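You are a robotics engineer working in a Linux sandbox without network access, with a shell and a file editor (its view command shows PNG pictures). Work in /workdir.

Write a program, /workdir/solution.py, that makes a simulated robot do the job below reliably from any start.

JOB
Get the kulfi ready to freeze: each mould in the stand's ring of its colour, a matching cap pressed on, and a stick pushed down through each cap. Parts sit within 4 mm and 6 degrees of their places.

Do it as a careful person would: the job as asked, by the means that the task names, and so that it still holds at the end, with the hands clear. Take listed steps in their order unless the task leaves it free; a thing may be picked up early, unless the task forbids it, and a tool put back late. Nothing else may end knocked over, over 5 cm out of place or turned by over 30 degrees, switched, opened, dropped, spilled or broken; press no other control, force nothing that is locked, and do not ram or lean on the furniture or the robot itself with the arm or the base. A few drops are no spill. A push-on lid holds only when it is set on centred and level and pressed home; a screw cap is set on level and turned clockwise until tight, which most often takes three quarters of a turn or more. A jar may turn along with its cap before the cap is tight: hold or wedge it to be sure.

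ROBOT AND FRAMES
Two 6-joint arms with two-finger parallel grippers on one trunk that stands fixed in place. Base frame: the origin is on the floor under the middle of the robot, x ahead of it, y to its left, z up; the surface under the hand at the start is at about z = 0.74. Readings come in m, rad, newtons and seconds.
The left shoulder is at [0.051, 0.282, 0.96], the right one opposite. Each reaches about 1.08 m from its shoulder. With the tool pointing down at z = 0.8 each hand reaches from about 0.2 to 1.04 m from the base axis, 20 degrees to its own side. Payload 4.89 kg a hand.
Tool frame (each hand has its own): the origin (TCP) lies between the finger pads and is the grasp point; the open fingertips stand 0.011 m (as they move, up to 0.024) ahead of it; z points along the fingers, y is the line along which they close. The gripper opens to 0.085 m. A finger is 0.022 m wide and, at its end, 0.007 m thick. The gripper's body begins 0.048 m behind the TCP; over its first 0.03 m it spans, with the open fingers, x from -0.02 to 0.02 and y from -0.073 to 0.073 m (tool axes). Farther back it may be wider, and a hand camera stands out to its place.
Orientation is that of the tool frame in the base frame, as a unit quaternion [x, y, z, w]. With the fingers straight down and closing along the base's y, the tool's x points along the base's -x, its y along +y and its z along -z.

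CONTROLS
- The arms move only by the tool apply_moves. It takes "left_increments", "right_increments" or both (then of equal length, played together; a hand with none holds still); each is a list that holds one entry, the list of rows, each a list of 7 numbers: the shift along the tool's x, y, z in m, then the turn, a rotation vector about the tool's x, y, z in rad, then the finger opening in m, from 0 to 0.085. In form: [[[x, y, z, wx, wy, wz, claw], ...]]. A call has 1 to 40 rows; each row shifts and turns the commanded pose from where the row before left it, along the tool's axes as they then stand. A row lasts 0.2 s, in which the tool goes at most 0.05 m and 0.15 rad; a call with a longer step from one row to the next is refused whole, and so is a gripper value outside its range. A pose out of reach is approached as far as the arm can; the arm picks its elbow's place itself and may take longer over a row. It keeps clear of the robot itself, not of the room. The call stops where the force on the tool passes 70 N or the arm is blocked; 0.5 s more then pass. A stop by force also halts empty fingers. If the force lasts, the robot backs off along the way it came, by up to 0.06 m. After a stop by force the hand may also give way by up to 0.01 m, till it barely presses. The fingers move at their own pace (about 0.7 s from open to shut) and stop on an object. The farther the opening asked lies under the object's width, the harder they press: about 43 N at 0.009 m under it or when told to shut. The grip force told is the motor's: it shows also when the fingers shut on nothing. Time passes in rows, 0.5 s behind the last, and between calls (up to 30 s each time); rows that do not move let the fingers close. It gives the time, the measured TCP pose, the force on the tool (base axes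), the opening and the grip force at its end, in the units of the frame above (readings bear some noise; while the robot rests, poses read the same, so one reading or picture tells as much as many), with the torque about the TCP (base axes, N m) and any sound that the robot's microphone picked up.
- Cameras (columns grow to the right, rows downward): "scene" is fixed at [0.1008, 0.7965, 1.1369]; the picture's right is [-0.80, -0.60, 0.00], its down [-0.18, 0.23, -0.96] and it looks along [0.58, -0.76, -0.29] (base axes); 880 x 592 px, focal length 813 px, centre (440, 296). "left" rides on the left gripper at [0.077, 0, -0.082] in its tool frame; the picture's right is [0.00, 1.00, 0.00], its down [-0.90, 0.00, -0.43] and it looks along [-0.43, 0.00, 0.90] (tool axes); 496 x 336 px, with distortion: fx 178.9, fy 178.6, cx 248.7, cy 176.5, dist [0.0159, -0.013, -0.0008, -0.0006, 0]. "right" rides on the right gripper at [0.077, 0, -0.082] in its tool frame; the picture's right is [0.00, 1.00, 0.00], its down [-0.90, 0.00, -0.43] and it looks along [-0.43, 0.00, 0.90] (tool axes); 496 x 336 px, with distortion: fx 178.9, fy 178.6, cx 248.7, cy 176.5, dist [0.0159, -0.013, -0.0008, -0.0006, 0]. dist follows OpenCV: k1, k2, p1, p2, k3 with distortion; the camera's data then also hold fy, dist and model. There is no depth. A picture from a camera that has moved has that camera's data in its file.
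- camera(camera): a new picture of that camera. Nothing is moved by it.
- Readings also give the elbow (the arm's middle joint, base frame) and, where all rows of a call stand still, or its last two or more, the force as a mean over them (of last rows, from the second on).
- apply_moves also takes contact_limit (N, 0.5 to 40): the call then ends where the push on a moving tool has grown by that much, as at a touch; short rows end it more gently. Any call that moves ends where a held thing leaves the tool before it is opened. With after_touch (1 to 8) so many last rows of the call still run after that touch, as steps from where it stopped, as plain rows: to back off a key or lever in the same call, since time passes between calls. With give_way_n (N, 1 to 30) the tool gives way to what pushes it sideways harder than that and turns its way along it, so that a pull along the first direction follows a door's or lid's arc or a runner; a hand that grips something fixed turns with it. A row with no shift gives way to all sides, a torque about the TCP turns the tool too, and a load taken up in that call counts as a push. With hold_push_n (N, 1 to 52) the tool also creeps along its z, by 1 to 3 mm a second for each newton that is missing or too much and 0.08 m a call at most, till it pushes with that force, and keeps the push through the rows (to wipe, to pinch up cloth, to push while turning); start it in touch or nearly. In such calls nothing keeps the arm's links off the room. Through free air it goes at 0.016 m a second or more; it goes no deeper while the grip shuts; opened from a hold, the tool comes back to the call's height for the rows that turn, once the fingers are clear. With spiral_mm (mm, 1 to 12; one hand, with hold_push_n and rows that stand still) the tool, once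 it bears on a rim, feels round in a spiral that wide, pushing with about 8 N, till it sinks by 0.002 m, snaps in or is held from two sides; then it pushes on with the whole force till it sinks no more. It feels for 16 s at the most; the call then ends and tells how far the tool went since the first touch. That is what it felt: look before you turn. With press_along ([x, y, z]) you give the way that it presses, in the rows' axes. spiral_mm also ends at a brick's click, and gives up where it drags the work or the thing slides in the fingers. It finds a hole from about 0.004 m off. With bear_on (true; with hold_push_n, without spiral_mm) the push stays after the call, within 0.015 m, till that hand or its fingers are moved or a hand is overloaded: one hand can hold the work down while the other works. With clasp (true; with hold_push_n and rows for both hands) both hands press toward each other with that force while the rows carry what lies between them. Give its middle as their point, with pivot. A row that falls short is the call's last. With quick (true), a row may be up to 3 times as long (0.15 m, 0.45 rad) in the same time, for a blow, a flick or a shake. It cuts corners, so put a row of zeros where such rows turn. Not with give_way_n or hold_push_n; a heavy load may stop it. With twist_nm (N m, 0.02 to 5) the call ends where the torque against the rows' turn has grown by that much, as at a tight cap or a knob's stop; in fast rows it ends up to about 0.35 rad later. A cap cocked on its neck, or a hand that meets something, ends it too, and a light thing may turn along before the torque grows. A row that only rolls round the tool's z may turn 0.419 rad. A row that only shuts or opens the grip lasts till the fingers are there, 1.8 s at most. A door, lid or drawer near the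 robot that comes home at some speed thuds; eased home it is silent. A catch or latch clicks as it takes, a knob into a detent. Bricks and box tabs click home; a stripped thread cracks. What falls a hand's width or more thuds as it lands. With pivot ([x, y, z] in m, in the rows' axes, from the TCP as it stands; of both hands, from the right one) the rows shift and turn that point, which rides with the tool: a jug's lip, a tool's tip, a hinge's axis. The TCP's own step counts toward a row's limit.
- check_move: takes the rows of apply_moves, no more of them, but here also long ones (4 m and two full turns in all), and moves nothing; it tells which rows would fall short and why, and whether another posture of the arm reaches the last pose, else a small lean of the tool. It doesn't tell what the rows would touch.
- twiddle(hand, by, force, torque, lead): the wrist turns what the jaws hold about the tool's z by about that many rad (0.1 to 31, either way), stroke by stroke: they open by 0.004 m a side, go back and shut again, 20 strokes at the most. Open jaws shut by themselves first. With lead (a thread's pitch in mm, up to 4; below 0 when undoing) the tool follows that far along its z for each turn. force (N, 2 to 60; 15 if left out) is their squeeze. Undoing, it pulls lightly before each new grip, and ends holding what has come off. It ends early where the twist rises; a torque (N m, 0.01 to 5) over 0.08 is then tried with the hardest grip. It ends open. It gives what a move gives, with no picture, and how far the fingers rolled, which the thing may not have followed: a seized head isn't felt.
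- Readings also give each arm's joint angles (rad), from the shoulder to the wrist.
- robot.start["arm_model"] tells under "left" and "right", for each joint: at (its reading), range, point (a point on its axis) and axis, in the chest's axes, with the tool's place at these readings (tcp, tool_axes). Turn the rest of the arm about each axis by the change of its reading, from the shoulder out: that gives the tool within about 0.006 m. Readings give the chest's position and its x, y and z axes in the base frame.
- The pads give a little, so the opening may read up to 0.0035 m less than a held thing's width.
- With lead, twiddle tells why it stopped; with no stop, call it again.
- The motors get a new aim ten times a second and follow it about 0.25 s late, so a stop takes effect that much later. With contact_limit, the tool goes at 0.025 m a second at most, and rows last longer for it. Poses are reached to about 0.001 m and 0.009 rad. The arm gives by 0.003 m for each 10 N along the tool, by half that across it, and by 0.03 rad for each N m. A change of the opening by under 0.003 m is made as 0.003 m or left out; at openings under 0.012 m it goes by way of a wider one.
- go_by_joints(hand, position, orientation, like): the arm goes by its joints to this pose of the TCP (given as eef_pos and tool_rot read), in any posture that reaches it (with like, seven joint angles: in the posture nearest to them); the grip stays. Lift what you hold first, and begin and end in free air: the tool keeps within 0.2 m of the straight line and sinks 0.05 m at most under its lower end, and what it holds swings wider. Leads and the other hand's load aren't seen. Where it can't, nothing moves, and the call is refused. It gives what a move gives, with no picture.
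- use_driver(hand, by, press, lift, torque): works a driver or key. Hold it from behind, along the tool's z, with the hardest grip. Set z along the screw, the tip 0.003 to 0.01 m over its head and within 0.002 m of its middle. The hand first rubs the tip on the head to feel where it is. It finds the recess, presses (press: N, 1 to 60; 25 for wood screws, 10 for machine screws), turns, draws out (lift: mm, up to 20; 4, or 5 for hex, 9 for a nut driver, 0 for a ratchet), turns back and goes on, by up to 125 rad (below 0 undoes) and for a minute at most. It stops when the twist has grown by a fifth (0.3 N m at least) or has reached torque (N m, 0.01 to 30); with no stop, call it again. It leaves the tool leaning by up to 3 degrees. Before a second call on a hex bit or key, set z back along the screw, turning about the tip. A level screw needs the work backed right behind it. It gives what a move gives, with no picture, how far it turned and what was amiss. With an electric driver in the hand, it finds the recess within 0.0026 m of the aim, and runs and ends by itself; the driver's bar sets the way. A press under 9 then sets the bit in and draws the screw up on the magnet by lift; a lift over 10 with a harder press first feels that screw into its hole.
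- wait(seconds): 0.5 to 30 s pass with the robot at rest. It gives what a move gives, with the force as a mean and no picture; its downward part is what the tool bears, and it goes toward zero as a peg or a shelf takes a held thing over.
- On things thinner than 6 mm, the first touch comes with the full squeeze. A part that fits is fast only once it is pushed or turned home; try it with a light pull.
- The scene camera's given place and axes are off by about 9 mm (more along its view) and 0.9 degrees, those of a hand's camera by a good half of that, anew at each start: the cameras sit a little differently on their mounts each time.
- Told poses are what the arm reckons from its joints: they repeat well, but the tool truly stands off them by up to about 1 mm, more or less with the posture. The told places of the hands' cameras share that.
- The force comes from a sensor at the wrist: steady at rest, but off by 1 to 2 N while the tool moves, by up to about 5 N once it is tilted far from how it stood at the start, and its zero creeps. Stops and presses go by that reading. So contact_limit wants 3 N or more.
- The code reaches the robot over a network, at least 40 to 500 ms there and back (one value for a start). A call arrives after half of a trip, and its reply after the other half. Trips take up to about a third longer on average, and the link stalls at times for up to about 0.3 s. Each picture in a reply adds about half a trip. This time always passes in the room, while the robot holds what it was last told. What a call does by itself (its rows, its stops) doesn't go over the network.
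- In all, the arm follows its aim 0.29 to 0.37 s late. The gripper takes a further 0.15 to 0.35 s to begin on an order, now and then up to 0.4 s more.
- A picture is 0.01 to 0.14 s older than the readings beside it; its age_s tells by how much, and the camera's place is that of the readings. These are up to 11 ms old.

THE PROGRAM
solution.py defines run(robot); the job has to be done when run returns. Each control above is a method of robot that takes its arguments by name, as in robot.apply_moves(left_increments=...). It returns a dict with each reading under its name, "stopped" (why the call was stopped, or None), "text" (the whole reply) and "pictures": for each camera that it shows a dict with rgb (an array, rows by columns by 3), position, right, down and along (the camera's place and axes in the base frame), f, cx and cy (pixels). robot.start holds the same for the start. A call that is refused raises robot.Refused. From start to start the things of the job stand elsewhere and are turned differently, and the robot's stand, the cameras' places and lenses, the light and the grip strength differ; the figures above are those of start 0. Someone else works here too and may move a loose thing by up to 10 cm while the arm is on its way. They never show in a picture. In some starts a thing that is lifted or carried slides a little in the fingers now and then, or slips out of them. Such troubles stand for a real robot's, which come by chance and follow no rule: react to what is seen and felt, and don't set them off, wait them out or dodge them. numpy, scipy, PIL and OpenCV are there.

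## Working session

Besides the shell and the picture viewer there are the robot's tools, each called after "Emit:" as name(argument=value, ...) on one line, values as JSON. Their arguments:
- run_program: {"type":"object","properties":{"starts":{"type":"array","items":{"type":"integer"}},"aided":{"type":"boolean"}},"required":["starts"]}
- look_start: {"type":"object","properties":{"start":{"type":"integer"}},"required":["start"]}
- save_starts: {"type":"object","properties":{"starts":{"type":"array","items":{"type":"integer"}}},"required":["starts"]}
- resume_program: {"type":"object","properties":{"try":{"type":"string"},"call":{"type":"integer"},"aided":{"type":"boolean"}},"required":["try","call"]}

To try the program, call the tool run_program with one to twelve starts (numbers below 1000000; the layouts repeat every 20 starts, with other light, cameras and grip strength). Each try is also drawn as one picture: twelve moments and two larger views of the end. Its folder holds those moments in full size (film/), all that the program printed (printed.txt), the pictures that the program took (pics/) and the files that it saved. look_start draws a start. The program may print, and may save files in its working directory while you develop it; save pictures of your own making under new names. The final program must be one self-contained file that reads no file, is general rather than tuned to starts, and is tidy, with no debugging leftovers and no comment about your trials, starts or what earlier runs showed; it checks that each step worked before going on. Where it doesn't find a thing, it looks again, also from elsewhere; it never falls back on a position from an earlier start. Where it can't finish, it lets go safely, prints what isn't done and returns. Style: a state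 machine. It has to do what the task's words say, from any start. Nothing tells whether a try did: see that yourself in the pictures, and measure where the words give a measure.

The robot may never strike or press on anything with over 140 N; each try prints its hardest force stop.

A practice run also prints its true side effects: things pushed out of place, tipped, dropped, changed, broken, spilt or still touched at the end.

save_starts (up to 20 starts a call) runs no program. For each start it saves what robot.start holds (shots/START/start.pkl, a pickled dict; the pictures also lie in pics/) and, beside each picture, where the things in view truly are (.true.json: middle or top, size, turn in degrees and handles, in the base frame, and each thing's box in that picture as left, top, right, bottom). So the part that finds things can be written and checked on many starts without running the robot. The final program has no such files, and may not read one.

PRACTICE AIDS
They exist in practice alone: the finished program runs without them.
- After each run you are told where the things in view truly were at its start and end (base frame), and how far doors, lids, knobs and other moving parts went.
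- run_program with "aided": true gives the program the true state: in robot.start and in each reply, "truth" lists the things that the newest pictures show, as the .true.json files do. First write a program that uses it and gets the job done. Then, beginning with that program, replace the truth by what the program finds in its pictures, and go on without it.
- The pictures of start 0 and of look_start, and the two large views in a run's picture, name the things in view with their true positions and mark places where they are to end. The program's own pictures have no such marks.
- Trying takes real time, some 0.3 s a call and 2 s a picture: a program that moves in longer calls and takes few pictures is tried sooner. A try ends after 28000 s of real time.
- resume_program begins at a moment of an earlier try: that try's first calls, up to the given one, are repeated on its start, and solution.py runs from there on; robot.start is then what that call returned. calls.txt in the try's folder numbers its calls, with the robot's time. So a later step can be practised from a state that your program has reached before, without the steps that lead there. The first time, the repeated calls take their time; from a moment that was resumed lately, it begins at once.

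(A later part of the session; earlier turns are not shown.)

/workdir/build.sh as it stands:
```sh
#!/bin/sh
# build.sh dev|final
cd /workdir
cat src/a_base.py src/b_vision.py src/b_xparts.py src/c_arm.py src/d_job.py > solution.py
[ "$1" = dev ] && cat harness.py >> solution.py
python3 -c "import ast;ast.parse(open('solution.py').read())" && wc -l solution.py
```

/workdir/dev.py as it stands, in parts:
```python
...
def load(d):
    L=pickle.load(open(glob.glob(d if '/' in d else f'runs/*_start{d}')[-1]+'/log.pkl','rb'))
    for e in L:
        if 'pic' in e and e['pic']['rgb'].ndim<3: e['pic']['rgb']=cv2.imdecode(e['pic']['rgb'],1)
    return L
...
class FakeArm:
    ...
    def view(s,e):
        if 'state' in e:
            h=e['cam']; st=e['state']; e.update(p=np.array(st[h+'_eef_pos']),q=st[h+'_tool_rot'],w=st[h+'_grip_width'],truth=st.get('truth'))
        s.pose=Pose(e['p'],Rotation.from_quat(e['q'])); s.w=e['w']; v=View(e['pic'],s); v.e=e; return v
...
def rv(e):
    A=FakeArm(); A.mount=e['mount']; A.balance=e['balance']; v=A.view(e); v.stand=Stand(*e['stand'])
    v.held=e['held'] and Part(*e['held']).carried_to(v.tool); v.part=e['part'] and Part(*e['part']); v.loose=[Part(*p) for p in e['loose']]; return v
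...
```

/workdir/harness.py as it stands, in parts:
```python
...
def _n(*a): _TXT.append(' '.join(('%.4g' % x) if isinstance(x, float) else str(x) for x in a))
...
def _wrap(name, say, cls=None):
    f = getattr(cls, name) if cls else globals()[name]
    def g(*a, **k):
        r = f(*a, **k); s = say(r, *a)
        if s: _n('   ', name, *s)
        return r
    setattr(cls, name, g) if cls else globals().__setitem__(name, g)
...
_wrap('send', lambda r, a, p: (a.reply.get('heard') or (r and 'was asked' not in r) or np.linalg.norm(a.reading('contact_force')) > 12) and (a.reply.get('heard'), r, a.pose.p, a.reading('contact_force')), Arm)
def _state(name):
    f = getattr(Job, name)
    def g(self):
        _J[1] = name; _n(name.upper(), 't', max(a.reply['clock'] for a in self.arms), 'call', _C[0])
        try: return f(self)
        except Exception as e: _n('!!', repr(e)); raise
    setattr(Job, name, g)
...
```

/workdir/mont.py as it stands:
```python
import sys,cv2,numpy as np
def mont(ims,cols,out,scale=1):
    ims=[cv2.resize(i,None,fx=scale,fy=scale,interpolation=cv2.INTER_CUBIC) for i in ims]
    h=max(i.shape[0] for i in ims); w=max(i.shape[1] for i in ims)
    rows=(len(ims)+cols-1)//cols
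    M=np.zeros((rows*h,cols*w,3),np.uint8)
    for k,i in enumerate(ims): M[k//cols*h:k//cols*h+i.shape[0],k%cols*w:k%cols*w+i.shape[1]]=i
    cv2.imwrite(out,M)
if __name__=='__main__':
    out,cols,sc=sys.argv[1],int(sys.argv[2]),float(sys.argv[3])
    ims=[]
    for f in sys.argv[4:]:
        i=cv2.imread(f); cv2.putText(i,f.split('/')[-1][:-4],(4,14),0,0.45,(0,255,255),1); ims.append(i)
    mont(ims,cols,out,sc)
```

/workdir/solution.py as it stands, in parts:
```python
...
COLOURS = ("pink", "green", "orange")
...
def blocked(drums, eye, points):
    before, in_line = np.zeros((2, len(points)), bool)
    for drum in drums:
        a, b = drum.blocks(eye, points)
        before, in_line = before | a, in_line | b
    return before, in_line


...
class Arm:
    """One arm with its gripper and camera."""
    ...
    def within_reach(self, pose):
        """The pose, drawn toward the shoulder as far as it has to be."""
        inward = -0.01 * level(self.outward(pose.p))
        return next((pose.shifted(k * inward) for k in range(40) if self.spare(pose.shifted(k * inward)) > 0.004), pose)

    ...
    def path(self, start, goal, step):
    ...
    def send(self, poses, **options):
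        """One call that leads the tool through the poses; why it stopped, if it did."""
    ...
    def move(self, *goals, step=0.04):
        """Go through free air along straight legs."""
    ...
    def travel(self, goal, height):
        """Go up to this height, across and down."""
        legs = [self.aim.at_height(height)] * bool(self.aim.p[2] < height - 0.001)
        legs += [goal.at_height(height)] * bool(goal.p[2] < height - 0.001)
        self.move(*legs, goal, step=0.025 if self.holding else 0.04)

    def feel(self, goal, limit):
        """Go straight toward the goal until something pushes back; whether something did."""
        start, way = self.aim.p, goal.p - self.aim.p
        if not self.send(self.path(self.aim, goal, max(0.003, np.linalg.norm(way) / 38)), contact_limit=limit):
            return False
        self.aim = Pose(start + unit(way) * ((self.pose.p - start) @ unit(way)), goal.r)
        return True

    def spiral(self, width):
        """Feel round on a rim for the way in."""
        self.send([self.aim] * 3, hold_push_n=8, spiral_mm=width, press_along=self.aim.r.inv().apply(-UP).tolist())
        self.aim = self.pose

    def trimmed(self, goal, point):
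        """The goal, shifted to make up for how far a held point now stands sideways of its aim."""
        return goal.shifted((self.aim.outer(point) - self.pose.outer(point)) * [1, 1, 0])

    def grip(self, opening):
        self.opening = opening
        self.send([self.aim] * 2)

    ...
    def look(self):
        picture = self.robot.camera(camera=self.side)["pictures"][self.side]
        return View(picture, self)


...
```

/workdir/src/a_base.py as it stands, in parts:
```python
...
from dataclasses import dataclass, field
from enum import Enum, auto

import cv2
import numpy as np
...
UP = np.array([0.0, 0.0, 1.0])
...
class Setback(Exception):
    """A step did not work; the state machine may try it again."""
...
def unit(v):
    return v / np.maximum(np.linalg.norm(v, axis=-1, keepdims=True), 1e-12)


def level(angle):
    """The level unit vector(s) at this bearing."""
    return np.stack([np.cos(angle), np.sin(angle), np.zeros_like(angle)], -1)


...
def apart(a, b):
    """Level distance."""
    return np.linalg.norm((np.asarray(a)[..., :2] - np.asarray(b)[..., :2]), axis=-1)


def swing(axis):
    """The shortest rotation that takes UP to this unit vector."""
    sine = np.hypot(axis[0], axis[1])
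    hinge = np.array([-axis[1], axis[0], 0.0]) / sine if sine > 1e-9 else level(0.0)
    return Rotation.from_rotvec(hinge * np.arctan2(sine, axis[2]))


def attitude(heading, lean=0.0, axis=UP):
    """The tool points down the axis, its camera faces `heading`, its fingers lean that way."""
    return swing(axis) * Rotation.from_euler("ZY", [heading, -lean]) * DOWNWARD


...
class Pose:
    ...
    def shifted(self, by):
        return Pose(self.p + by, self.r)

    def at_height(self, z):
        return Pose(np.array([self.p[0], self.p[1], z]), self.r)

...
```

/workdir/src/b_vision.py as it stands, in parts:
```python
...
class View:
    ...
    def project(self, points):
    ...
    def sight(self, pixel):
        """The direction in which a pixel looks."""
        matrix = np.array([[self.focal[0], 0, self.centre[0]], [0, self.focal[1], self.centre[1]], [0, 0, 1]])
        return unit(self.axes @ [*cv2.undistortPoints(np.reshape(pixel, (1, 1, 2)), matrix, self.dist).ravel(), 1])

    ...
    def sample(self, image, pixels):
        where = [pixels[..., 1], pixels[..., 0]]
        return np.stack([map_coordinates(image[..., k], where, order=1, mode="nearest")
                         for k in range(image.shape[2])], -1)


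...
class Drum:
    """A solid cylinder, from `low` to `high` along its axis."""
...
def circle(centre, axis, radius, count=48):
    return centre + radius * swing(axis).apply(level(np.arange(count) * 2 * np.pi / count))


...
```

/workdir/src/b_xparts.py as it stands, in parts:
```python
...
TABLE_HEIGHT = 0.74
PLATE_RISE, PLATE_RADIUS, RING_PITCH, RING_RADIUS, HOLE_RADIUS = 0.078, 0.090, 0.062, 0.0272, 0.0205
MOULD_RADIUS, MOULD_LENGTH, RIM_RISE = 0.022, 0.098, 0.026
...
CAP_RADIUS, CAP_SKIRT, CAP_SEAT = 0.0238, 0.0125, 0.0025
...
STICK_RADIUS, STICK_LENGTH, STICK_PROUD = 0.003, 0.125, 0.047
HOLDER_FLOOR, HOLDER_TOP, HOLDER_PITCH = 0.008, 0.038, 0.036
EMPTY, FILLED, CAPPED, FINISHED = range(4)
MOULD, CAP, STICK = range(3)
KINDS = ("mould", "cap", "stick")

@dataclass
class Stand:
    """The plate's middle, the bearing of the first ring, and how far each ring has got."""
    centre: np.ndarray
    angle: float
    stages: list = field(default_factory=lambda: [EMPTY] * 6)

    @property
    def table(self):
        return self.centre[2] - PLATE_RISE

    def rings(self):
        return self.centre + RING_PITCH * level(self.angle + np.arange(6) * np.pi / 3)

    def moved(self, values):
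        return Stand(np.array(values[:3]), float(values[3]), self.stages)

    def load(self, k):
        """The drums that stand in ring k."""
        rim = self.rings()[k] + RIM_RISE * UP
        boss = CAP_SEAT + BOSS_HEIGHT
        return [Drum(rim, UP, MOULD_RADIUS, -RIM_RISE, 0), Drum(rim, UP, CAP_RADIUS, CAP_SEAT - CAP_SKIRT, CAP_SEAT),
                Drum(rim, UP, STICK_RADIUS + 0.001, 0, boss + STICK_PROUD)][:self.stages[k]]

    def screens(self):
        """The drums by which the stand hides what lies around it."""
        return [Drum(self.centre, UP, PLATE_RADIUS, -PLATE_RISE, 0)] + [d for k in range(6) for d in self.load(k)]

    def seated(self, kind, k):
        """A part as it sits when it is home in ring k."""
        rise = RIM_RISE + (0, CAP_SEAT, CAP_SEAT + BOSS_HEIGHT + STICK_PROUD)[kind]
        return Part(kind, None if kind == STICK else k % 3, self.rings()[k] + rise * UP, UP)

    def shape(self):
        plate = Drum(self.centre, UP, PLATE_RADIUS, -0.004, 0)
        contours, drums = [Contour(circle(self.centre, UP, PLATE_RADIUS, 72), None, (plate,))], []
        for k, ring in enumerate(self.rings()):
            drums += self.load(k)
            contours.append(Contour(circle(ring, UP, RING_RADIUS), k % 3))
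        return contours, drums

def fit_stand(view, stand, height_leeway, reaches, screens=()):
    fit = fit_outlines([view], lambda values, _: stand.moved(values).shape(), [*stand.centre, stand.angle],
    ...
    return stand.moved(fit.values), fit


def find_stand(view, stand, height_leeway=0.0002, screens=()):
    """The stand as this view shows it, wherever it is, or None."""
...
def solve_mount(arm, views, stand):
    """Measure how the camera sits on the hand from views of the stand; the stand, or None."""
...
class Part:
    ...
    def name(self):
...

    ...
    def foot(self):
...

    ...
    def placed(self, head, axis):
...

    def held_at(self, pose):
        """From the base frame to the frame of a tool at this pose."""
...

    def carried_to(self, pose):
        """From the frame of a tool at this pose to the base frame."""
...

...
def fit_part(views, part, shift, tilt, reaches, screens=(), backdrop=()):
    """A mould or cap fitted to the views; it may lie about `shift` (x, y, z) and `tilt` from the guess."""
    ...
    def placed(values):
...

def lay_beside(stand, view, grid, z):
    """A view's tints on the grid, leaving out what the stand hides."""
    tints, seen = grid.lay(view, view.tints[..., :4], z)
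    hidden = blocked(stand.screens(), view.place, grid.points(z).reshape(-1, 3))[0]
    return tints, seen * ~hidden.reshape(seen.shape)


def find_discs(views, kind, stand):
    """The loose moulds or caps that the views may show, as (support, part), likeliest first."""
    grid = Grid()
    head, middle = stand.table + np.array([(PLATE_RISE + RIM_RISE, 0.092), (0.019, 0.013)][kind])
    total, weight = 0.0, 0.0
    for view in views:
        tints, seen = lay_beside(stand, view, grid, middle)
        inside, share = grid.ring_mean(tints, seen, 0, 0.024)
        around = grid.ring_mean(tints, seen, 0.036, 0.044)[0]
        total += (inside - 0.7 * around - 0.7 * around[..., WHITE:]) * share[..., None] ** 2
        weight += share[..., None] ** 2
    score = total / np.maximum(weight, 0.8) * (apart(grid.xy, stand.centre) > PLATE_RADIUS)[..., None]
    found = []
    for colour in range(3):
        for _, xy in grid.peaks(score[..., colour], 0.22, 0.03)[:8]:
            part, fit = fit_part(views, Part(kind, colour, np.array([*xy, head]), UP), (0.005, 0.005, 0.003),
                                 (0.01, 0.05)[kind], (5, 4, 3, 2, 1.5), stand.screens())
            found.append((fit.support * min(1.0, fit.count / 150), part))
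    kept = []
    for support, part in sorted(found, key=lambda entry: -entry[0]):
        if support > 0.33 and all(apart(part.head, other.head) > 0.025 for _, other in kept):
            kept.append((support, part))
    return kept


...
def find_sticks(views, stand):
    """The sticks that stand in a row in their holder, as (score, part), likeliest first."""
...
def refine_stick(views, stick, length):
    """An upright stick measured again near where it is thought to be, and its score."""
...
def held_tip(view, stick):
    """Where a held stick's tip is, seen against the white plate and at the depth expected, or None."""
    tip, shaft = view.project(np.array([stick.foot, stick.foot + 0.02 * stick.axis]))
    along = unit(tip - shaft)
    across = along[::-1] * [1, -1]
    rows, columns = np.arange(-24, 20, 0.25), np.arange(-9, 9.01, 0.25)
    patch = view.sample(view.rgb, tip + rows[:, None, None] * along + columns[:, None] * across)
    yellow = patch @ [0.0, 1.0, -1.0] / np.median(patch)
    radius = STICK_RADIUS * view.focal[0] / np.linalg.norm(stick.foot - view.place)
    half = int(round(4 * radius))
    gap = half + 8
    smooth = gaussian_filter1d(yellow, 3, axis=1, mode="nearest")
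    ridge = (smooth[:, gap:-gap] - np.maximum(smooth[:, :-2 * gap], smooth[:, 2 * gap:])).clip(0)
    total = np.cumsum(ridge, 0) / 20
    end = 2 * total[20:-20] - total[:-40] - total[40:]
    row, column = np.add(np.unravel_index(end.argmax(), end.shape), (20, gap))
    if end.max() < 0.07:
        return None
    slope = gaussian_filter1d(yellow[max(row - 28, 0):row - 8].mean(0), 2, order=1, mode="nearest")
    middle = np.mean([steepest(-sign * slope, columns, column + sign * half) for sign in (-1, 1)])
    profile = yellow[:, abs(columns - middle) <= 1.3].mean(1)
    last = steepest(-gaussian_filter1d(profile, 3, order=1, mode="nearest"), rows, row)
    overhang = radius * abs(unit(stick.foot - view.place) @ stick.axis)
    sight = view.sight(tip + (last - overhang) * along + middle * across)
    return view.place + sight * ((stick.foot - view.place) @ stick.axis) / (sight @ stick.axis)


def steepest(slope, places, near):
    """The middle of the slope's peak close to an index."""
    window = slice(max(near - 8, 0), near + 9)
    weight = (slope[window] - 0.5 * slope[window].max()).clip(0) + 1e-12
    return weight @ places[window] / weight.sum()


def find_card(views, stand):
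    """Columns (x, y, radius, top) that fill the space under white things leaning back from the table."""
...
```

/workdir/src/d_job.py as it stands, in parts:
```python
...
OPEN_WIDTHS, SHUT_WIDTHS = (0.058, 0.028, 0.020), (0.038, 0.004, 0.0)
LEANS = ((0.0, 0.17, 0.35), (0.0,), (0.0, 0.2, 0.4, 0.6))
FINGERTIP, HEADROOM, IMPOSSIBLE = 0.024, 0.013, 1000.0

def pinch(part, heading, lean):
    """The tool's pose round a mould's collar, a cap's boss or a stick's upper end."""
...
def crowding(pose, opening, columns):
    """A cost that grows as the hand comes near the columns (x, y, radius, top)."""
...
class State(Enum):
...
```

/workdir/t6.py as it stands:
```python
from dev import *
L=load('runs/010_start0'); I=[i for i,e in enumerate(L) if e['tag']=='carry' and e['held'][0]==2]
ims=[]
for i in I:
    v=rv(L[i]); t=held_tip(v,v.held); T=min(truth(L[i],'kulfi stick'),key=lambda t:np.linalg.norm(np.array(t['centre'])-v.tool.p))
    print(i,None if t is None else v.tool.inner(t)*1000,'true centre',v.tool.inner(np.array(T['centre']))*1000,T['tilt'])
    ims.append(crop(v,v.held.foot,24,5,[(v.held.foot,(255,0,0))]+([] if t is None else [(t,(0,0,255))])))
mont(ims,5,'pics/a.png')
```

View /workdir/pics/a.png

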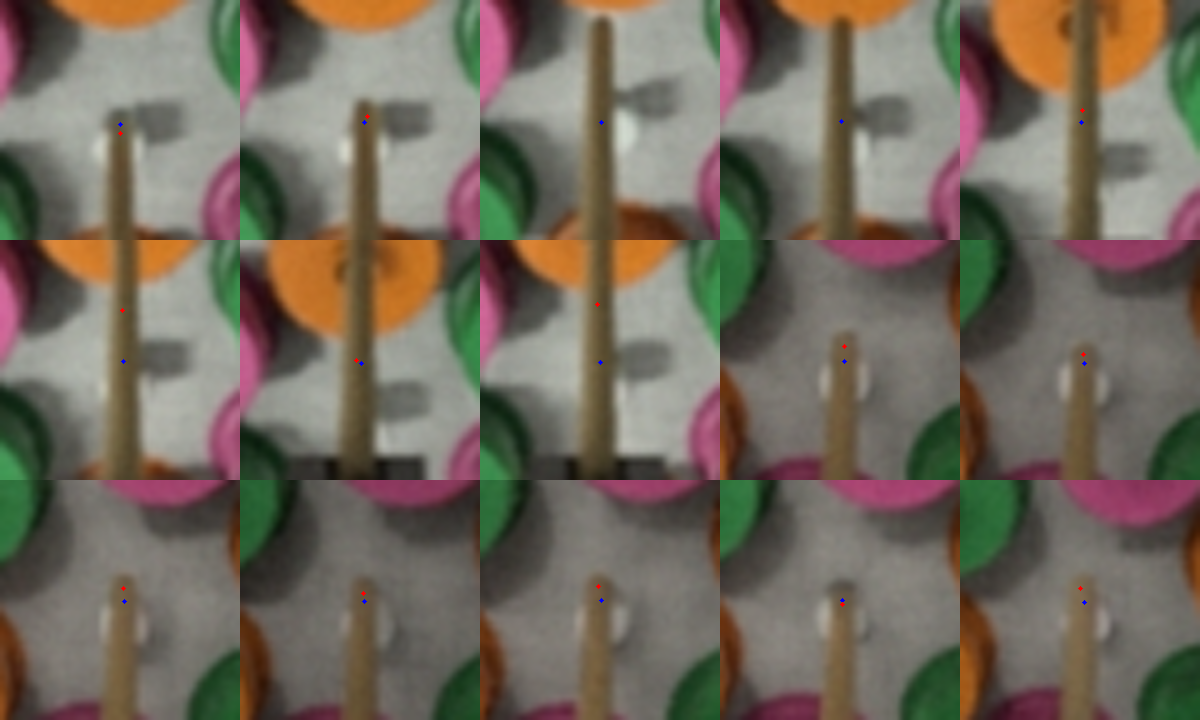

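```bash
cd /workdir; python3 - <<'E'
p='src/b_xparts.py'; s=open(p).read()
a=s.index("    slope = gaussian_filter1d(yellow[max"); b=s.index("    overhang =")
s=s[:a]+'''    slope = gaussian_filter1d(patch[max(row - 20, 0):row - 4, :, 2].mean(0), 2, order=1, mode="nearest")
    middle = np.mean([steepest(sign * slope, columns, column + sign * half) for sign in (-1, 1)])
    profile = patch[:, abs(columns - middle) <= 1.3, 2].mean(1)
    last = steepest(gaussian_filter1d(profile, 2, order=1, mode="nearest"), rows, row + 4)
'''+s[b:]
s=s.replace("slice(max(near - 8, 0), near + 9)","slice(max(near - 10, 0), near + 11)")
open(p,'w').write(s)
E
python3 t6.py | sed -n '1,2p;9,20p'
```

```text
162 [  0.5328  -0.0433 115.6613] true centre [-0.6724 -0.0703 53.0966] 0
163 [ -2.3903  -0.2999 115.7612] true centre [-1.4632  0.2587 52.7921] 0
184 [  5.0128   0.1422 115.9556] true centre [ 1.5211  0.3903 65.001 ] 1
185 [  6.977    0.4877 115.8778] true centre [ 2.6462 -0.1356 65.4932] 1
186 [ 10.4361   0.3337 115.6732] true centre [ 4.1804 -0.1062 65.2963] 3
187 [ 13.5322   0.5669 115.3933] true centre [ 5.5421  0.7531 65.1789] 5
188 [ 16.3318   0.4741 115.0611] true centre [ 6.8645  0.3487 64.8702] 7
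225 [  2.1444   0.285  115.4407] true centre [ 0.2164 -0.5214 53.3994] 0
252 [  3.1841  -0.2131 115.5538] true centre [ 3.6672 -0.5431 52.8986] 1
```

```bash
cd /workdir; cat > t8.py <<'E'
from dev import *
L=load('runs/010_start0'); ims=[]
for i in (162,163,184,225,252):
    v=rv(L[i]); c=np.round(v.project(v.held.foot)).astype(int)
    P=v.rgb[c[1]-12:c[1]+12,c[0]-10:c[0]+10]; m=np.median(P)
    a=(P[...,::-1]/m*130).clip(0,255); y=((P[...,0]-P[...,2])/m*400+40).clip(0,255)
    ims.append(cv2.resize(np.vstack([a,np.dstack([y]*3)]).astype(np.uint8),None,fx=10,fy=10,interpolation=cv2.INTER_NEAREST))
cv2.imwrite('pics/a.png',np.hstack(ims))
E
python3 t8.py
```

```text
(no output)
```

View /workdir/pics/a.png

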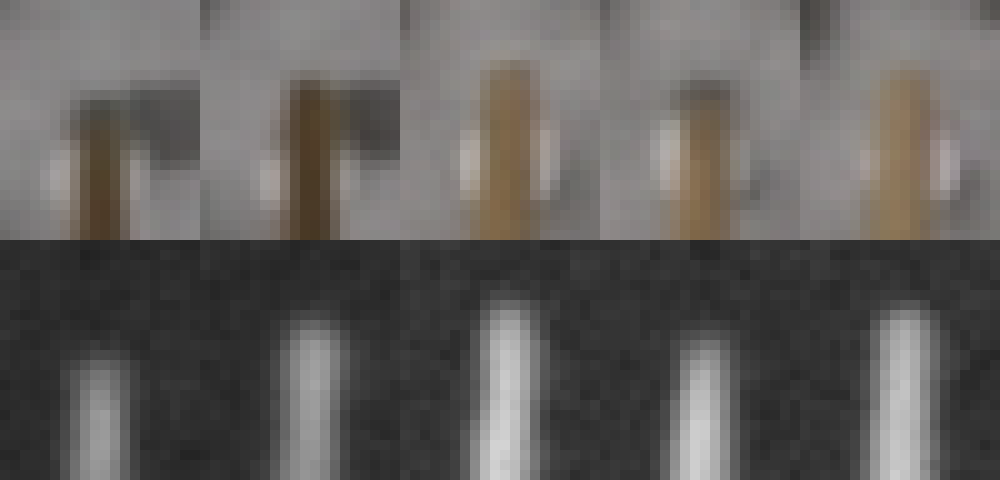

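```bash
cd /workdir; python3 - <<'E'
p='src/b_xparts.py'; s=open(p).read()
a=s.index("    slope = gaussian_filter1d(patch[max"); b=s.index("    sight = view.sight(tip +")
s=s[:a]+'''    slope = gaussian_filter1d(yellow[max(row - 24, 0):row - 6].mean(0), 2, order=1, mode="nearest")
    middle = np.mean([steepest(-sign * slope, columns, column + sign * half) for sign in (-1, 1)])
    profile = yellow[:, abs(columns - middle) <= 1.3].mean(1)
    last = steepest(-gaussian_filter1d(profile, 2, order=1, mode="nearest"), rows, row)
    overhang = radius * (1 - np.linalg.norm(np.cross(unit(stick.foot - view.place), stick.axis)))
'''+s[b:]
s=s.replace("patch @ [0.0, 1.0, -1.0] /","(patch[..., 0] - patch[..., 2]) /").replace("end.max() < 0.07","end.max() < 0.1")
open(p,'w').write(s)
E
python3 t6.py | sed -n '1,2p;9,20p'; cat > t8.py <<'E'
from dev import *
L=load('runs/010_start0')
import collections; R=collections.defaultdict(list)
for e in L:
    if e['tag']!='check': continue
    v=rv(e); st=v.stand; st.stages[0]=max(1,st.stages[0]); st=fit_stand(v,st,.0002,(4,3,2))[0]
    for k in range(6):
        for kind in (0,1):
            if kind==1 and st.stages[k]==0 or kind==0 and st.stages[k]>1: continue
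            others=[d for j in range(6) if j!=k for d in st.load(j)]
            bd=[Drum(st.rings()[k],UP,RING_RADIUS+.001,-.002,.001)]
            n=st.seated(kind,k); p,f=fit_part([v],n,(0.002,0.002,0.0003),0.02,(3,2,1.5),others,bd)
            px=v.project(np.concatenate([circle(n.head,UP,r) for r in(.011,.015)])); t=v.sample(v.rgb,px); sat=np.mean(1-t.min(1)/t.max(1))
            R[kind,st.stages[k]>kind].append((f.support,f.count,sat,k%3))
for k,x in sorted(R.items()):
    x=np.array(x); print(k,len(x),'sup',np.percentile(x[:,0],[0,10,50,90,100]).round(2),'n',np.percentile(x[:,1],[0,50]),'sat',[np.percentile(x[x[:,3]==c,2],[0,100]).round(2) for c in range(3) if (x[:,3]==c).any()])
E
python3 t8.py
```

```text
162 [ -1.3434  -0.1358 115.656 ] true centre [-0.6724 -0.0703 53.0966] 0
163 [ -2.1616   0.3687 115.7714] true centre [-1.4632  0.2587 52.7921] 0
184 [  5.459    0.132  115.9547] true centre [ 1.5211  0.3903 65.001 ] 1
185 [  8.0445   0.18   115.8337] true centre [ 2.6462 -0.1356 65.4932] 1
186 [ 11.3462   0.2952 115.6184] true centre [ 4.1804 -0.1062 65.2963] 3
187 [ 13.9318   0.338  115.3575] true centre [ 5.5421  0.7531 65.1789] 5
188 [ 17.3262  -0.093  114.9468] true centre [ 6.8645  0.3487 64.8702] 7
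225 [  0.1105  -0.063  115.4369] true centre [ 0.2164 -0.5214 53.3994] 0
252 [  3.9485  -0.4924 115.5548] true centre [ 3.6672 -0.5431 52.8986] 1
(0, False) 10 sup [0.   0.   0.   0.06 0.64] n [10. 20.] sat [array([0.26, 0.26]), array([0.09, 0.3 ]), array([0.51, 0.51])]
(0, True) 37 sup [0.   0.6  0.78 0.95 1.  ] n [13. 20.] sat [array([0.23, 0.3 ]), array([0.27, 0.31]), array([0.61, 0.7 ])]
(1, False) 37 sup [0.   0.13 0.21 0.3  0.43] n [43. 50.] sat [array([0.24, 0.33]), array([0.29, 0.33]), array([0.62, 0.71])]
(1, True) 25 sup [0.64 0.68 0.86 0.96 0.98] n [42. 51.] sat [array([0.56, 0.57]), array([0.51, 0.65]), array([0.84, 0.89])]
```

```bash
cd /workdir; python3 - <<'E'
p='src/d_job.py'; s=open(p).read()
a=s.index("@dataclass\nclass Errand"); 
s=s[:a]+'''@dataclass
class Errand:
    """One part on its way to a ring, or to a free spot from which it can be taken on."""
    arm: Arm
    part: Part
    ring: int
    heading: float
    lean: float
    spot: np.ndarray = None
    held: Part = None
    goal: Pose = None
    tries: int = 0
    home: bool = False

    @property
    def grasp(self):
        return pinch(self.part, self.heading, self.lean)

    def aim_at(self, head, heading):
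        """Set the goal at which the held part stands upright with its head at this point."""
        r = attitude(heading, self.lean)
        r = swing(r.apply(self.held.axis)).inv() * r
        self.goal = Pose(head - r.apply(self.held.head), r)


class Job:
    TRIES_PER_ERRAND, SETBACKS_PER_STEP, SETBACKS_IN_ALL, SURVEYS_IN_VAIN = 5, 12, 40, 4

    def __init__(self, robot):
        self.robot = robot
        self.arms = [Arm(robot, "left"), Arm(robot, "right")]
        self.uncalibrated, self.out = list(self.arms), list(self.arms)
        self.stand = Stand(np.array([0.0, 0.0, TABLE_HEIGHT + PLATE_RISE]), 0.5)
        self.loose, self.fixtures = [], []
        self.errand, self.surveyed, self.surveys = None, None, 0
        self.setbacks, self.abandoned, self.doubts = Counter(), set(), []

    def run(self):
        state = State.LOCATE
        while state is not State.DONE:
            try:
                state = getattr(self, state.name.lower())()
            except (Setback, self.robot.Refused) as trouble:
                print(f"{state.name.lower()}: {trouble}")
                state = self.after_setback(state)
        self.report()

    def after_setback(self, state):
        self.setbacks[(self.errand.part.kind, self.errand.ring) if self.errand else None] += 1
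        excess = sum(self.setbacks.values()) - self.SETBACKS_IN_ALL
        if excess > 6:
            return State.DONE
        if excess > 0 and not self.held:
            return State.PARK
        return state if state is State.PARK else State.RECOVER

    def report(self):
        lacks = ("no mould", "no cap", "no stick")
        undone = [f"{COLOURS[k % 3]} ring {k + 1} has {lacks[stage]}"
                  for k, stage in enumerate(self.stand.stages) if stage != FINISHED] + self.doubts
        print("Not done: " + "; ".join(undone) if undone else "Done: six moulds seated, capped and given sticks.")

    # ---------------------------------------------------------- what is known of the scene

    @property
    def kind(self):
        """The kind of part whose turn it is, or FINISHED."""
        return min((stage for k, stage in enumerate(self.stand.stages) if k not in self.abandoned), default=FINISHED)

    @property
    def held(self):
        """The part that is in the fingers, in the tool frame, or None."""
        return self.errand.held if self.errand and self.errand.arm.holding else None

    def waiting(self):
        return [k for k, stage in enumerate(self.stand.stages) if stage == self.kind and k not in self.abandoned]

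    def columns(self, without=None):
        """Everything that the hand has to keep clear of, as upright columns (x, y, radius, top)."""
        drums = self.stand.screens() + [Drum(self.stand.centre, UP, 0.01, 0, 0.025)]
        drums += [drum for part in self.loose if part is not without for drum in part.drums()]
        return np.array([(*d.origin[:2], d.radius, d.origin[2] + d.high) for d in drums] + self.fixtures)

    def height(self, held=None):
        """The TCP's height at which the hand, and what it holds, pass over all the parts."""
        tallest = self.stand.table + HOLDER_FLOOR + STICK_LENGTH
        if FINISHED in self.stand.stages:
            tallest = self.stand.seated(STICK, 0).head[2]
        return tallest + HEADROOM + max(0.03, held.foot @ -held.axis if held else 0.0)

    def lookout(self, arm, r, held):
        """The pose from which a held part and the stand are measured; a stick's tip lies before the plate's middle."""
        return arm.viewpoint(self.stand.centre, r, self.height(held), held.foot if held.kind == STICK else None)

    def sight_stand(self, view):
        """The stand as the view shows it, or None."""
        screens = self.held.carried_to(view.tool).screens() if self.held else ()
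        found, fit = fit_stand(view, self.stand, 0.0002, (4, 3, 2), screens)
        return found if fit.support > 0.55 and fit.count > 100 else find_stand(view, self.stand, screens=screens)

    def view_stand(self, arm, viewpoint):
        """A view from viewpoint() in which the stand is where it was last measured."""
        for _ in range(4):
            pose = viewpoint()
            view = self.look_from(arm, pose)
            found = self.sight_stand(view)
            steady = found and apart(found.rings(), self.stand.rings()).max() < 0.006
            found = found or self.sight_stand(self.look_from(arm, pose.shifted(0.12 * UP)))
            if not found:
                break
            self.stand = found
            if steady:
                return view
        raise Setback("the stand is not to be seen")

    def view_aslant(self, arm, target, turn):
        """A slanting view of the stand, aimed at target()."""
        r = attitude(arm.outward(self.stand.centre) + turn, 0.55)
        return self.view_stand(arm, lambda: arm.viewpoint(target(), r, self.height()))

    def measure_seated(self, views, kind, k, screens=()):
        """The part of this kind in ring k as the views show it, or None."""
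        nominal = self.stand.seated(kind, k)
        screens = [*screens, *(drum for j in range(6) if j != k for drum in self.stand.load(j))]
        if kind == MOULD:
            return nominal if min(wall_tint(view, nominal, screens) for view in views) > 0.7 else None
        if kind == STICK:
            stick, score = refine_stick(views, nominal, STICK_PROUD - 0.008)
            return stick if score > 0.4 else None
        backdrop = [Drum(self.stand.rings()[k], UP, RING_RADIUS + 0.001, -0.002, 0.001)]
        cap, fit = fit_part(views, nominal, (0.002, 0.002, 0.0003), 0.02, (3, 2, 1.5), screens, backdrop)
        return cap if fit.support > 0.5 else None

    def measure_loose(self, views, old):
        """A loose part measured again near where it was seen."""
        if old.kind == STICK:
            part, score = refine_stick(views, old, 0.065)
            there = score > 0.45
        else:
            screens = self.stand.screens() + [d for other in self.loose if other is not old for d in other.drums()]
            shift, tilt = (((0.004, 0.004, 0.0002), 0.003), ((0.004, 0.004, 0.003), 0.15))[old.kind]
            part, fit = fit_part(views, old, shift, tilt, (6, 4, 3, 2, 1.5), screens)
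            last = fit_part(views[-1:], part, (0.0003,) * 3, 0.005, (1.5,), screens)[1]
            there = min(fit.support, last.support) > 0.4
        if not there:
            raise Setback(f"the {old.name} is not where it was seen")
        self.loose[self.loose.index(old)] = part
        return part

    def measure_held(self, view):
        """Measure how the part sits in the fingers."""
        part = self.held.carried_to(view.tool)
        if part.kind == STICK:
            tip = held_tip(view, part)
            if tip is None:
                raise Setback("the held stick's tip is not to be seen")
            axis = unit(part.head + (view.tool.p - part.head) @ part.axis * part.axis - tip)
            part = part.placed(tip + STICK_LENGTH * axis, axis)
        else:
            part, fit = fit_part([view], part, (0.003, 0.003, 0.001), 0.03, (6, 4, 2, 1.5))
            if fit.support < 0.3:
                raise Setback(f"the held {part.name} is not to be seen")
        self.errand.held = part.held_at(view.tool)
        return part

    # ---------------------------------------------------------- choosing

    def hold_cost(self, arm, part, heading, lean, columns, in_stand=False):
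        """How awkward it is for this arm to hold the part where it is."""
        pose, upright = pinch(part, heading, lean), pinch(part.placed(part.head, UP), heading, lean)
        held = part.held_at(pose)
        visits = [pose, upright.at_height(self.height(held))] + [self.lookout(arm, pose.r, held)] * in_stand
        spare = min(arm.spare(visit) for visit in visits)
        if spare < 0:
            return IMPOSSIBLE
        return (crowding(pose, OPEN_WIDTHS[part.kind], columns) + max(0, 1 - spare / 0.04) ** 2
                + 0.1 * (heading - arm.outward(part.head)) ** 2 + lean)

    def best_hold(self, arm, part, lean, in_stand=False):
        """(cost, heading) of the best way to hold the part."""
        columns, headings = self.columns(part), arm.outward(part.head) + np.radians(np.arange(-150, 151, 15))
        return min((self.hold_cost(arm, part, heading, lean, columns, in_stand), heading) for heading in headings)

    def direct_errand(self, parts, rings):
        """The easiest errand of a plan that serves as many rings as can be, or None."""
        costs, errands = np.full((len(rings), len(parts)), IMPOSSIBLE), {}
        for arm in self.arms:
            for lean in LEANS[self.kind]:
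                takes = [self.best_hold(arm, part, lean) for part in parts]
                for i, k in enumerate(rings):
                    put = self.best_hold(arm, self.stand.seated(self.kind, k), lean, True)[0] + (arm not in self.out)
                    for j, (part, (take, heading)) in enumerate(zip(parts, takes)):
                        if part.colour in (None, k % 3) and take + put < costs[i, j]:
                            costs[i, j], errands[i, j] = take + put, Errand(arm, part, k, heading, lean)
        pairs = [pair for pair in zip(*linear_sum_assignment(costs)) if pair in errands]
        return errands.get(min(pairs, key=lambda pair: costs[pair] + self.setbacks[self.kind, rings[pair[0]]], default=0))

    def relay_errand(self, caps, rings):
        """An errand that brings a cap to where the hand that reaches its ring can take it, or None."""
        spot, best, errand = self.free_spot(), IMPOSSIBLE, None
        for k, cap, arm, lean in product(rings, caps, self.arms, (0.0, 0.15, 0.3)):
            if cap.colour == k % 3 and apart(cap.head, spot) > 0.12:
                cost, heading = self.best_hold(arm, cap, lean)
                if cost < best:
                    best, errand = cost, Errand(arm, cap, k, heading, lean, spot)
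        return errand

    def free_spot(self):
        """A place on the bare table before the stand, with room for the hand."""
        columns = self.columns()
        spots = [self.stand.centre + [-back, side, -PLATE_RISE] for back in (0.19, 0.24) for side in (-0.05, 0.0, -0.1)]
        return max(spots, key=lambda spot: min((apart(spot, columns) - columns[:, 2]).min(), 0.09))

    # ---------------------------------------------------------- moving

    def use(self, arm):
        """Make room for this arm by parking the other."""
        for other in [other for other in self.out if other is not arm]:
            home = Pose(np.array([0.40, np.sign(other.base[1]) * 0.52, self.stand.table + 0.3]), attitude(0.0))
            other.travel(home, self.height() + 0.02)
            self.out.remove(other)
        self.out = [arm] if arm else []
        return arm

    def look_from(self, arm, pose):
        self.use(arm).travel(arm.within_reach(pose), self.height(self.held))
        return arm.look()

    def overview(self, arm, target, lean):
        return self.look_from(arm, arm.viewpoint(target, attitude(0.0, lean), self.stand.table + 0.29))

    def lower(self, clearance, overshoot):
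        """Lower the held part to its goal; how far above it the part met something."""
        arm, held, goal = self.errand.arm, self.errand.held, self.errand.goal
        arm.travel(goal.at_height(self.height(held)), self.height(held))
        if not arm.feel(goal.shifted((clearance + 0.008) * UP), 5):
            goal = arm.trimmed(goal, held.foot)
            if not (arm.feel(goal.shifted((clearance + 0.002) * UP), 5) or arm.feel(goal.shifted(-overshoot * UP), 4)):
                raise Setback(f"the {held.name} met nothing where its place should be")
        return self.short_by()

    def short_by(self):
        return self.errand.arm.pose.p[2] - self.errand.goal.p[2]

    def gauge_stick(self):
        """Touch the cap's face with the stick to learn how far it hangs out of the fingers."""
        errand, arm = self.errand, self.errand.arm
        beside = arm.aim.shifted(0.012 * UP + arm.aim.r.apply([0.0, 0.015, 0.0]))
        arm.move(arm.aim.shifted(0.012 * UP), beside, step=0.01)
        if arm.feel(beside.shifted(-0.028 * UP), 4):
            stick = errand.held.carried_to(arm.pose)
            slid = stick.foot[2] - self.stand.seated(CAP, errand.ring).head[2]
            errand.held = stick.placed(stick.head - slid * stick.axis, stick.axis).held_at(arm.pose)

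    def let_go(self):
        """Open the fingers and lift the hand straight off the part."""
        arm = self.errand.arm
        arm.grip(OPEN_WIDTHS[self.errand.part.kind])
        self.errand.held = None
        arm.move(arm.aim.at_height(max(self.height(), arm.aim.p[2] + 0.02)), step=0.015)

    # ---------------------------------------------------------- the states

    def locate(self):
        for x, y in ((0.62, 0.2), (0.7, 0.45), (0.7, -0.05), (0.5, 0.3), (0.6, -0.3)):
            view = self.overview(self.arms[int(y < 0)], np.array([x, y, self.stand.table]), 0.2)
            found = find_stand(view, self.stand, 0.01 if self.uncalibrated else 0.0002)
            if found:
                self.stand = found.moved([*found.centre[:2], self.stand.centre[2], found.angle])
                if self.uncalibrated:
                    return State.CALIBRATE
                return State.CHECK if self.errand and self.errand.tries else State.SURVEY
        raise Setback("no stand found")

    def calibrate(self):
        arm, centre = self.uncalibrated[0], self.stand.centre
        outward = arm.outward(centre)
        for base_lean in np.arange(0, 0.8, 0.1):
            poses = []
            for spin, lean, roll, rise in ((0, 0, 0, 0.125), (1.4, 0, 0, 0.125), (1.4, 0, 0.3, 0.125),
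                                           (0, 0.45, 0, 0.11), (-1.4, 0, -0.3, 0.125), (-1.4, 0, 0, 0.125),
                                           (0, 0, 0, 0.185)):
                tilt = Rotation.from_rotvec(-(base_lean + lean) * level(outward + np.pi / 2))
                axis = (tilt * Rotation.from_rotvec(roll * level(outward))).apply(UP)
                poses.append(arm.viewpoint(centre, attitude(outward + spin, 0.0, axis), centre[2] + rise))
            if min(arm.spare(pose) for pose in poses) > 0.005:
                break
        stand = solve_mount(arm, [self.look_from(arm, pose) for pose in poses], self.stand)
        if stand is None:
            raise Setback(f"the {arm.side} camera's views of the stand disagree")
        self.stand = stand
        self.uncalibrated.remove(arm)
        return State.CALIBRATE if self.uncalibrated else State.SURVEY

    def survey(self):
        self.surveys = self.surveys + 1 if self.surveyed == self.kind else 0
        self.errand, self.surveyed = None, self.kind
        middle = self.stand.centre - PLATE_RISE * UP + 0.06 * min(self.surveys, 1) * level(2.1 * self.surveys)
        views = []
        for arm in sorted(self.arms, key=lambda arm: arm not in self.out):
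            near, far = (0.04, 0.28) if arm.side == "left" else (-0.17, -0.39)
            for x, y, lean in ((0.05, near, 0.4), (0.13, near, 0.14), (0.13, far, 0.14), (0.05, far, 0.4)):
                views.append(self.overview(arm, middle + [x, y, 0], lean))
        self.loose = []
        for kind in range(self.kind, STICK):
            found = [part for _, part in find_discs(views, kind, self.stand)]
            for colour in range(3):
                wanted = sum(stage <= kind for stage in self.stand.stages[colour::3])
                self.loose += [part for part in found if part.colour == colour][:wanted]
        sticks = [part for _, part in find_sticks(views, self.stand)]
        self.loose += sticks[:sum(stage <= STICK for stage in self.stand.stages)]
        self.fixtures = [(*stick.head[:2], 0.025, self.stand.table + HOLDER_TOP) for stick in sticks]
        self.fixtures += find_card(views, self.stand)
        return State.CHOOSE

    def choose(self):
        self.errand = None
        self.abandoned |= {k for k in self.waiting() if self.setbacks[self.kind, k] >= self.SETBACKS_PER_STEP}
        if self.kind == FINISHED:
            return State.INSPECT
        if self.surveyed != self.kind:
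            return State.SURVEY
        parts, rings = [part for part in self.loose if part.kind == self.kind], self.waiting()
        self.errand = self.direct_errand(parts, rings) or (self.relay_errand(parts, rings) if self.kind == CAP else None)
        if self.errand:
            return State.EXAMINE
        if self.surveys < self.SURVEYS_IN_VAIN:
            return State.LOCATE
        self.abandoned |= set(rings)
        return State.CHOOSE

    def examine(self):
        errand, arm, part = self.errand, self.use(self.errand.arm), self.errand.part
        arm.opening = OPEN_WIDTHS[part.kind]
        if part.kind == STICK:
            views = [self.look_from(arm, arm.viewpoint(part.head - 0.03 * UP, attitude(turn, 0.6), self.height()))
                     for turn in (-0.6, 0.6)]
        else:
            hover = errand.grasp.shifted(0.02 * part.axis + 0.025 * UP)
            above = hover.at_height(max(self.height(), hover.p[2] + 0.03))
            beside = max((above.shifted(side * level(errand.heading + np.pi / 2)) for side in (-0.09, 0.09)), key=arm.spare)
            views = [self.look_from(arm, beside)]
            arm.move(above)
            if arm.feel(hover, 6):
                raise Setback(f"the hand met something on its way to the {part.name}")
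            views.append(arm.look())
        errand.part = self.measure_loose(views, part)
        cost = self.hold_cost(arm, errand.part, errand.heading, errand.lean, self.columns(errand.part))
        if cost > min(self.best_hold(arm, errand.part, errand.lean)[0] + 1.5, IMPOSSIBLE - 1):
            raise Setback(f"the {part.name} lies so that it has to be taken another way")
        return State.GRASP

    def grasp(self):
        errand, arm, part = self.errand, self.errand.arm, self.errand.part
        before = errand.grasp.shifted(0.03 * part.axis)
        arm.travel(before, self.height() if part.kind == STICK else before.p[2])
        goal = arm.trimmed(errand.grasp, np.zeros(3))
        touched = arm.feel(goal.shifted(-0.007 * part.axis) if part.kind == CAP else goal, 4)
        short = (arm.pose.p - goal.p) @ part.axis
        if touched != (part.kind == CAP) or abs(short) > 0.005:
            raise Setback(f"the fingers did not come down round the {part.name} as expected")
        held = part.held_at(arm.pose)
        if part.kind == CAP:
            held = held.placed(np.array([held.head[0], 0.0, FINGERTIP]), held.axis)
            arm.send([arm.aim.shifted(0.0005 * part.axis)])
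        arm.grip(SHUT_WIDTHS[part.kind])
        if not arm.holding:
            raise Setback(f"the fingers did not close on the {part.name}")
        errand.held = held.placed(held.head * [1, 0, 1], unit(held.axis * [1, 0, 1]))
        self.loose.remove(part)
        lifted = arm.aim.shifted(0.02 * part.axis)
        arm.move(lifted, lifted.at_height(max(self.height(errand.held), lifted.p[2])), step=0.015)
        return State.CARRY if errand.spot is None else State.SET_DOWN

    def carry(self):
        errand, arm, kind = self.errand, self.errand.arm, self.errand.part.kind
        errand.tries += 1

        def viewpoint():
            cost, errand.heading = self.best_hold(arm, self.stand.seated(kind, errand.ring), errand.lean, True)
            if cost >= IMPOSSIBLE:
                errand.tries = self.TRIES_PER_ERRAND
                raise Setback(f"the ring is no longer within the {arm.side} hand's reach")
            return self.lookout(arm, attitude(errand.heading, errand.lean), errand.held)

        view = self.view_stand(arm, viewpoint)
        if not self.held:
            raise Setback(f"the {errand.part.name} is no longer in the hand")
        part, place = self.measure_held(view), self.stand.seated(kind, errand.ring).head
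        if kind == STICK:
            cap = self.measure_seated([view], CAP, errand.ring, part.screens())
            place = np.array([*cap.head[:2], place[2]]) if cap else place
        errand.aim_at(place, errand.heading)
        return (State.SEAT_MOULD, State.PRESS_CAP, State.PUSH_STICK)[kind]

    def seat_mould(self):
        if not -0.006 < self.lower(0.02, 0.008) < 0.012:
            raise Setback(f"the {self.errand.part.name} did not come to rest in its ring")
        self.errand.home = True
        self.let_go()
        return State.CHECK

    def press_cap(self):
        errand, arm = self.errand, self.errand.arm
        arm.snapped = False
        if self.lower(CAP_SKIRT, 0.005) > 0.006 and errand.tries > 2:
            arm.spiral(4)
        if self.short_by() > 0.006:
            raise Setback(f"the {errand.part.name} did not go over its mould's rim")
        touch = arm.aim
        for depth in (0.008, 0.012, 0.016, 0.020, 0.023):
            if not arm.snapped:
                arm.send(arm.path(arm.aim, touch.shifted(-depth * UP), 0.002) + [touch.shifted(-depth * UP)] * 2)
        arm.send(arm.path(arm.aim, touch.shifted(-0.001 * UP), 0.004))
        if not arm.snapped:
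            raise Setback(f"the {errand.part.name} did not snap home")
        errand.home = True
        self.let_go()
        return State.CHECK

    def push_stick(self):
        errand, arm, stroke = self.errand, self.errand.arm, STICK_LENGTH - STICK_PROUD
        caught = self.lower(stroke, 0.01) > stroke - 0.012
        if caught and errand.tries in (1, 4):
            self.gauge_stick()
            raise Setback("the stick missed the hole in the cap")
        if caught:
            arm.spiral(4)
        if self.short_by() > 0.003:
            arm.feel(arm.aim.at_height(errand.goal.p[2] - 0.01), 10)
        if self.short_by() > 0.03:
            raise Setback("the stick did not go down through the cap")
        errand.home = True
        self.let_go()
        return State.CHECK

    def check(self):
        """See whether the part is in its ring, be it put there or dropped."""
        errand, kind, k = self.errand, self.errand.part.kind, self.errand.ring
        for turn in (0.5, -0.6):
            view = self.view_aslant(errand.arm, lambda: self.stand.rings()[k], turn)
            part = self.measure_seated([view], kind, k)
            if part and kind == CAP and not errand.home:
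                self.loose.append(part)
                return State.CHOOSE
            if part:
                self.stand.stages[k] += 1
                self.surveys = 0
                return State.CHOOSE
        errand.tries = 0
        raise Setback(f"the {errand.part.name} is not seen in its ring")

    def set_down(self):
        """Put a cap on a free spot, and anything else back where it came from."""
        errand, arm, part = self.errand, self.errand.arm, self.errand.part
        if part.kind == CAP:
            part = part.placed((self.free_spot() if errand.spot is None else errand.spot) + CAP_SKIRT * UP, UP)
        errand.aim_at(part.head, self.best_hold(arm, part, errand.lean)[1])
        arm.travel(errand.goal.at_height(self.height(errand.held)), self.height(errand.held))
        arm.feel(errand.goal.shifted(-0.006 * UP), 4)
        if part.kind == STICK and self.short_by() > 0.02:
            arm.spiral(4)
        self.loose.append(part)
        self.let_go()
        return State.CHOOSE

    def recover(self):
        errand = self.errand
        if self.held:
            errand.arm.move(errand.arm.aim.at_height(max(self.height(self.held), errand.arm.aim.p[2])), step=0.015)
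            return State.CARRY if errand.tries < self.TRIES_PER_ERRAND and errand.spot is None else State.SET_DOWN
        if errand:
            self.let_go()
        return State.LOCATE

    def inspect(self):
        arm = min(self.arms, key=lambda arm: apart(arm.base, self.stand.centre) + 0.2 * (arm not in self.out))
        views = [self.view_aslant(arm, lambda: self.stand.centre, turn) for turn in (-0.8, 0.0, 0.8)]
        self.doubts = [f"the {KINDS[stage - 1]} in ring {k + 1} is not seen in its place"
                       for k, stage in enumerate(self.stand.stages)
                       if stage != EMPTY and not self.measure_seated(views, stage - 1, k)]
        return State.PARK

    def park(self):
        self.use(None)
        return State.DONE


def run(robot):
    Job(robot).run()
'''
s=s.replace("0.024, 0.013, 1000.0","0.024, 0.016, 1000.0")
s=s.replace('''            raise Setback(f"the {part.name} lies so that it has to be taken another way")
''','''            self.setbacks[part.kind, errand.ring] += 1
            return State.CHOOSE
''')
open(p,'w').write(s)
p='src/a_base.py'; s=open(p).read()
s=s.replace("from enum import Enum, auto\n","from enum import Enum, auto\nfrom itertools import product\n"); open(p,'w').write(s)
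p='src/b_xparts.py'; s=open(p).read()
s=s.replace('''def lay_beside(''','''def wall_tint(view, mould, screens):
    """How much of its colour a slanting view shows where a mould's wall should be."""
    wall = circle(mould.head - 0.003 * mould.axis, mould.axis, MOULD_RADIUS - 0.0018)
    tints = view.sample(view.tints, view.project(wall))[:, mould.colour]
    return np.average(tints, weights=1.001 - blocked(screens, view.place, wall)[0])


def lay_beside(''').replace("(0.005, 0.005, 0.003),\n                                 (0.01, 0.05)[kind]","(0.005, 0.005, (0.0003, 0.003)[kind]),\n                                 (0.003, 0.1)[kind]")
open(p,'w').write(s)
p='harness.py'; s=open(p).read()
s=s.replace("def _state(name):","""_wrap('wall_tint', lambda r, *a: ('%.2f' % r,))
_send = Arm.send
def _send2(self, poses, **k):
    a = self.aim
    try: return _send(self, poses, **k)
    except Setback:
        _n('    SLIP from', a.p, 'at', self.pose.p, 'to', poses[-1].p, self.reply.get('heard'), self.reply['clock']); print('slip at', np.round(self.pose.p, 3)); raise
Arm.send = _send2
def _state(name):""")
open(p,'w').write(s)
E
./build.sh dev; python3 -m pyflakes solution.py 2>&1 | head
```

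```text
1383 solution.py
python3.13: No module named pyflakes
```

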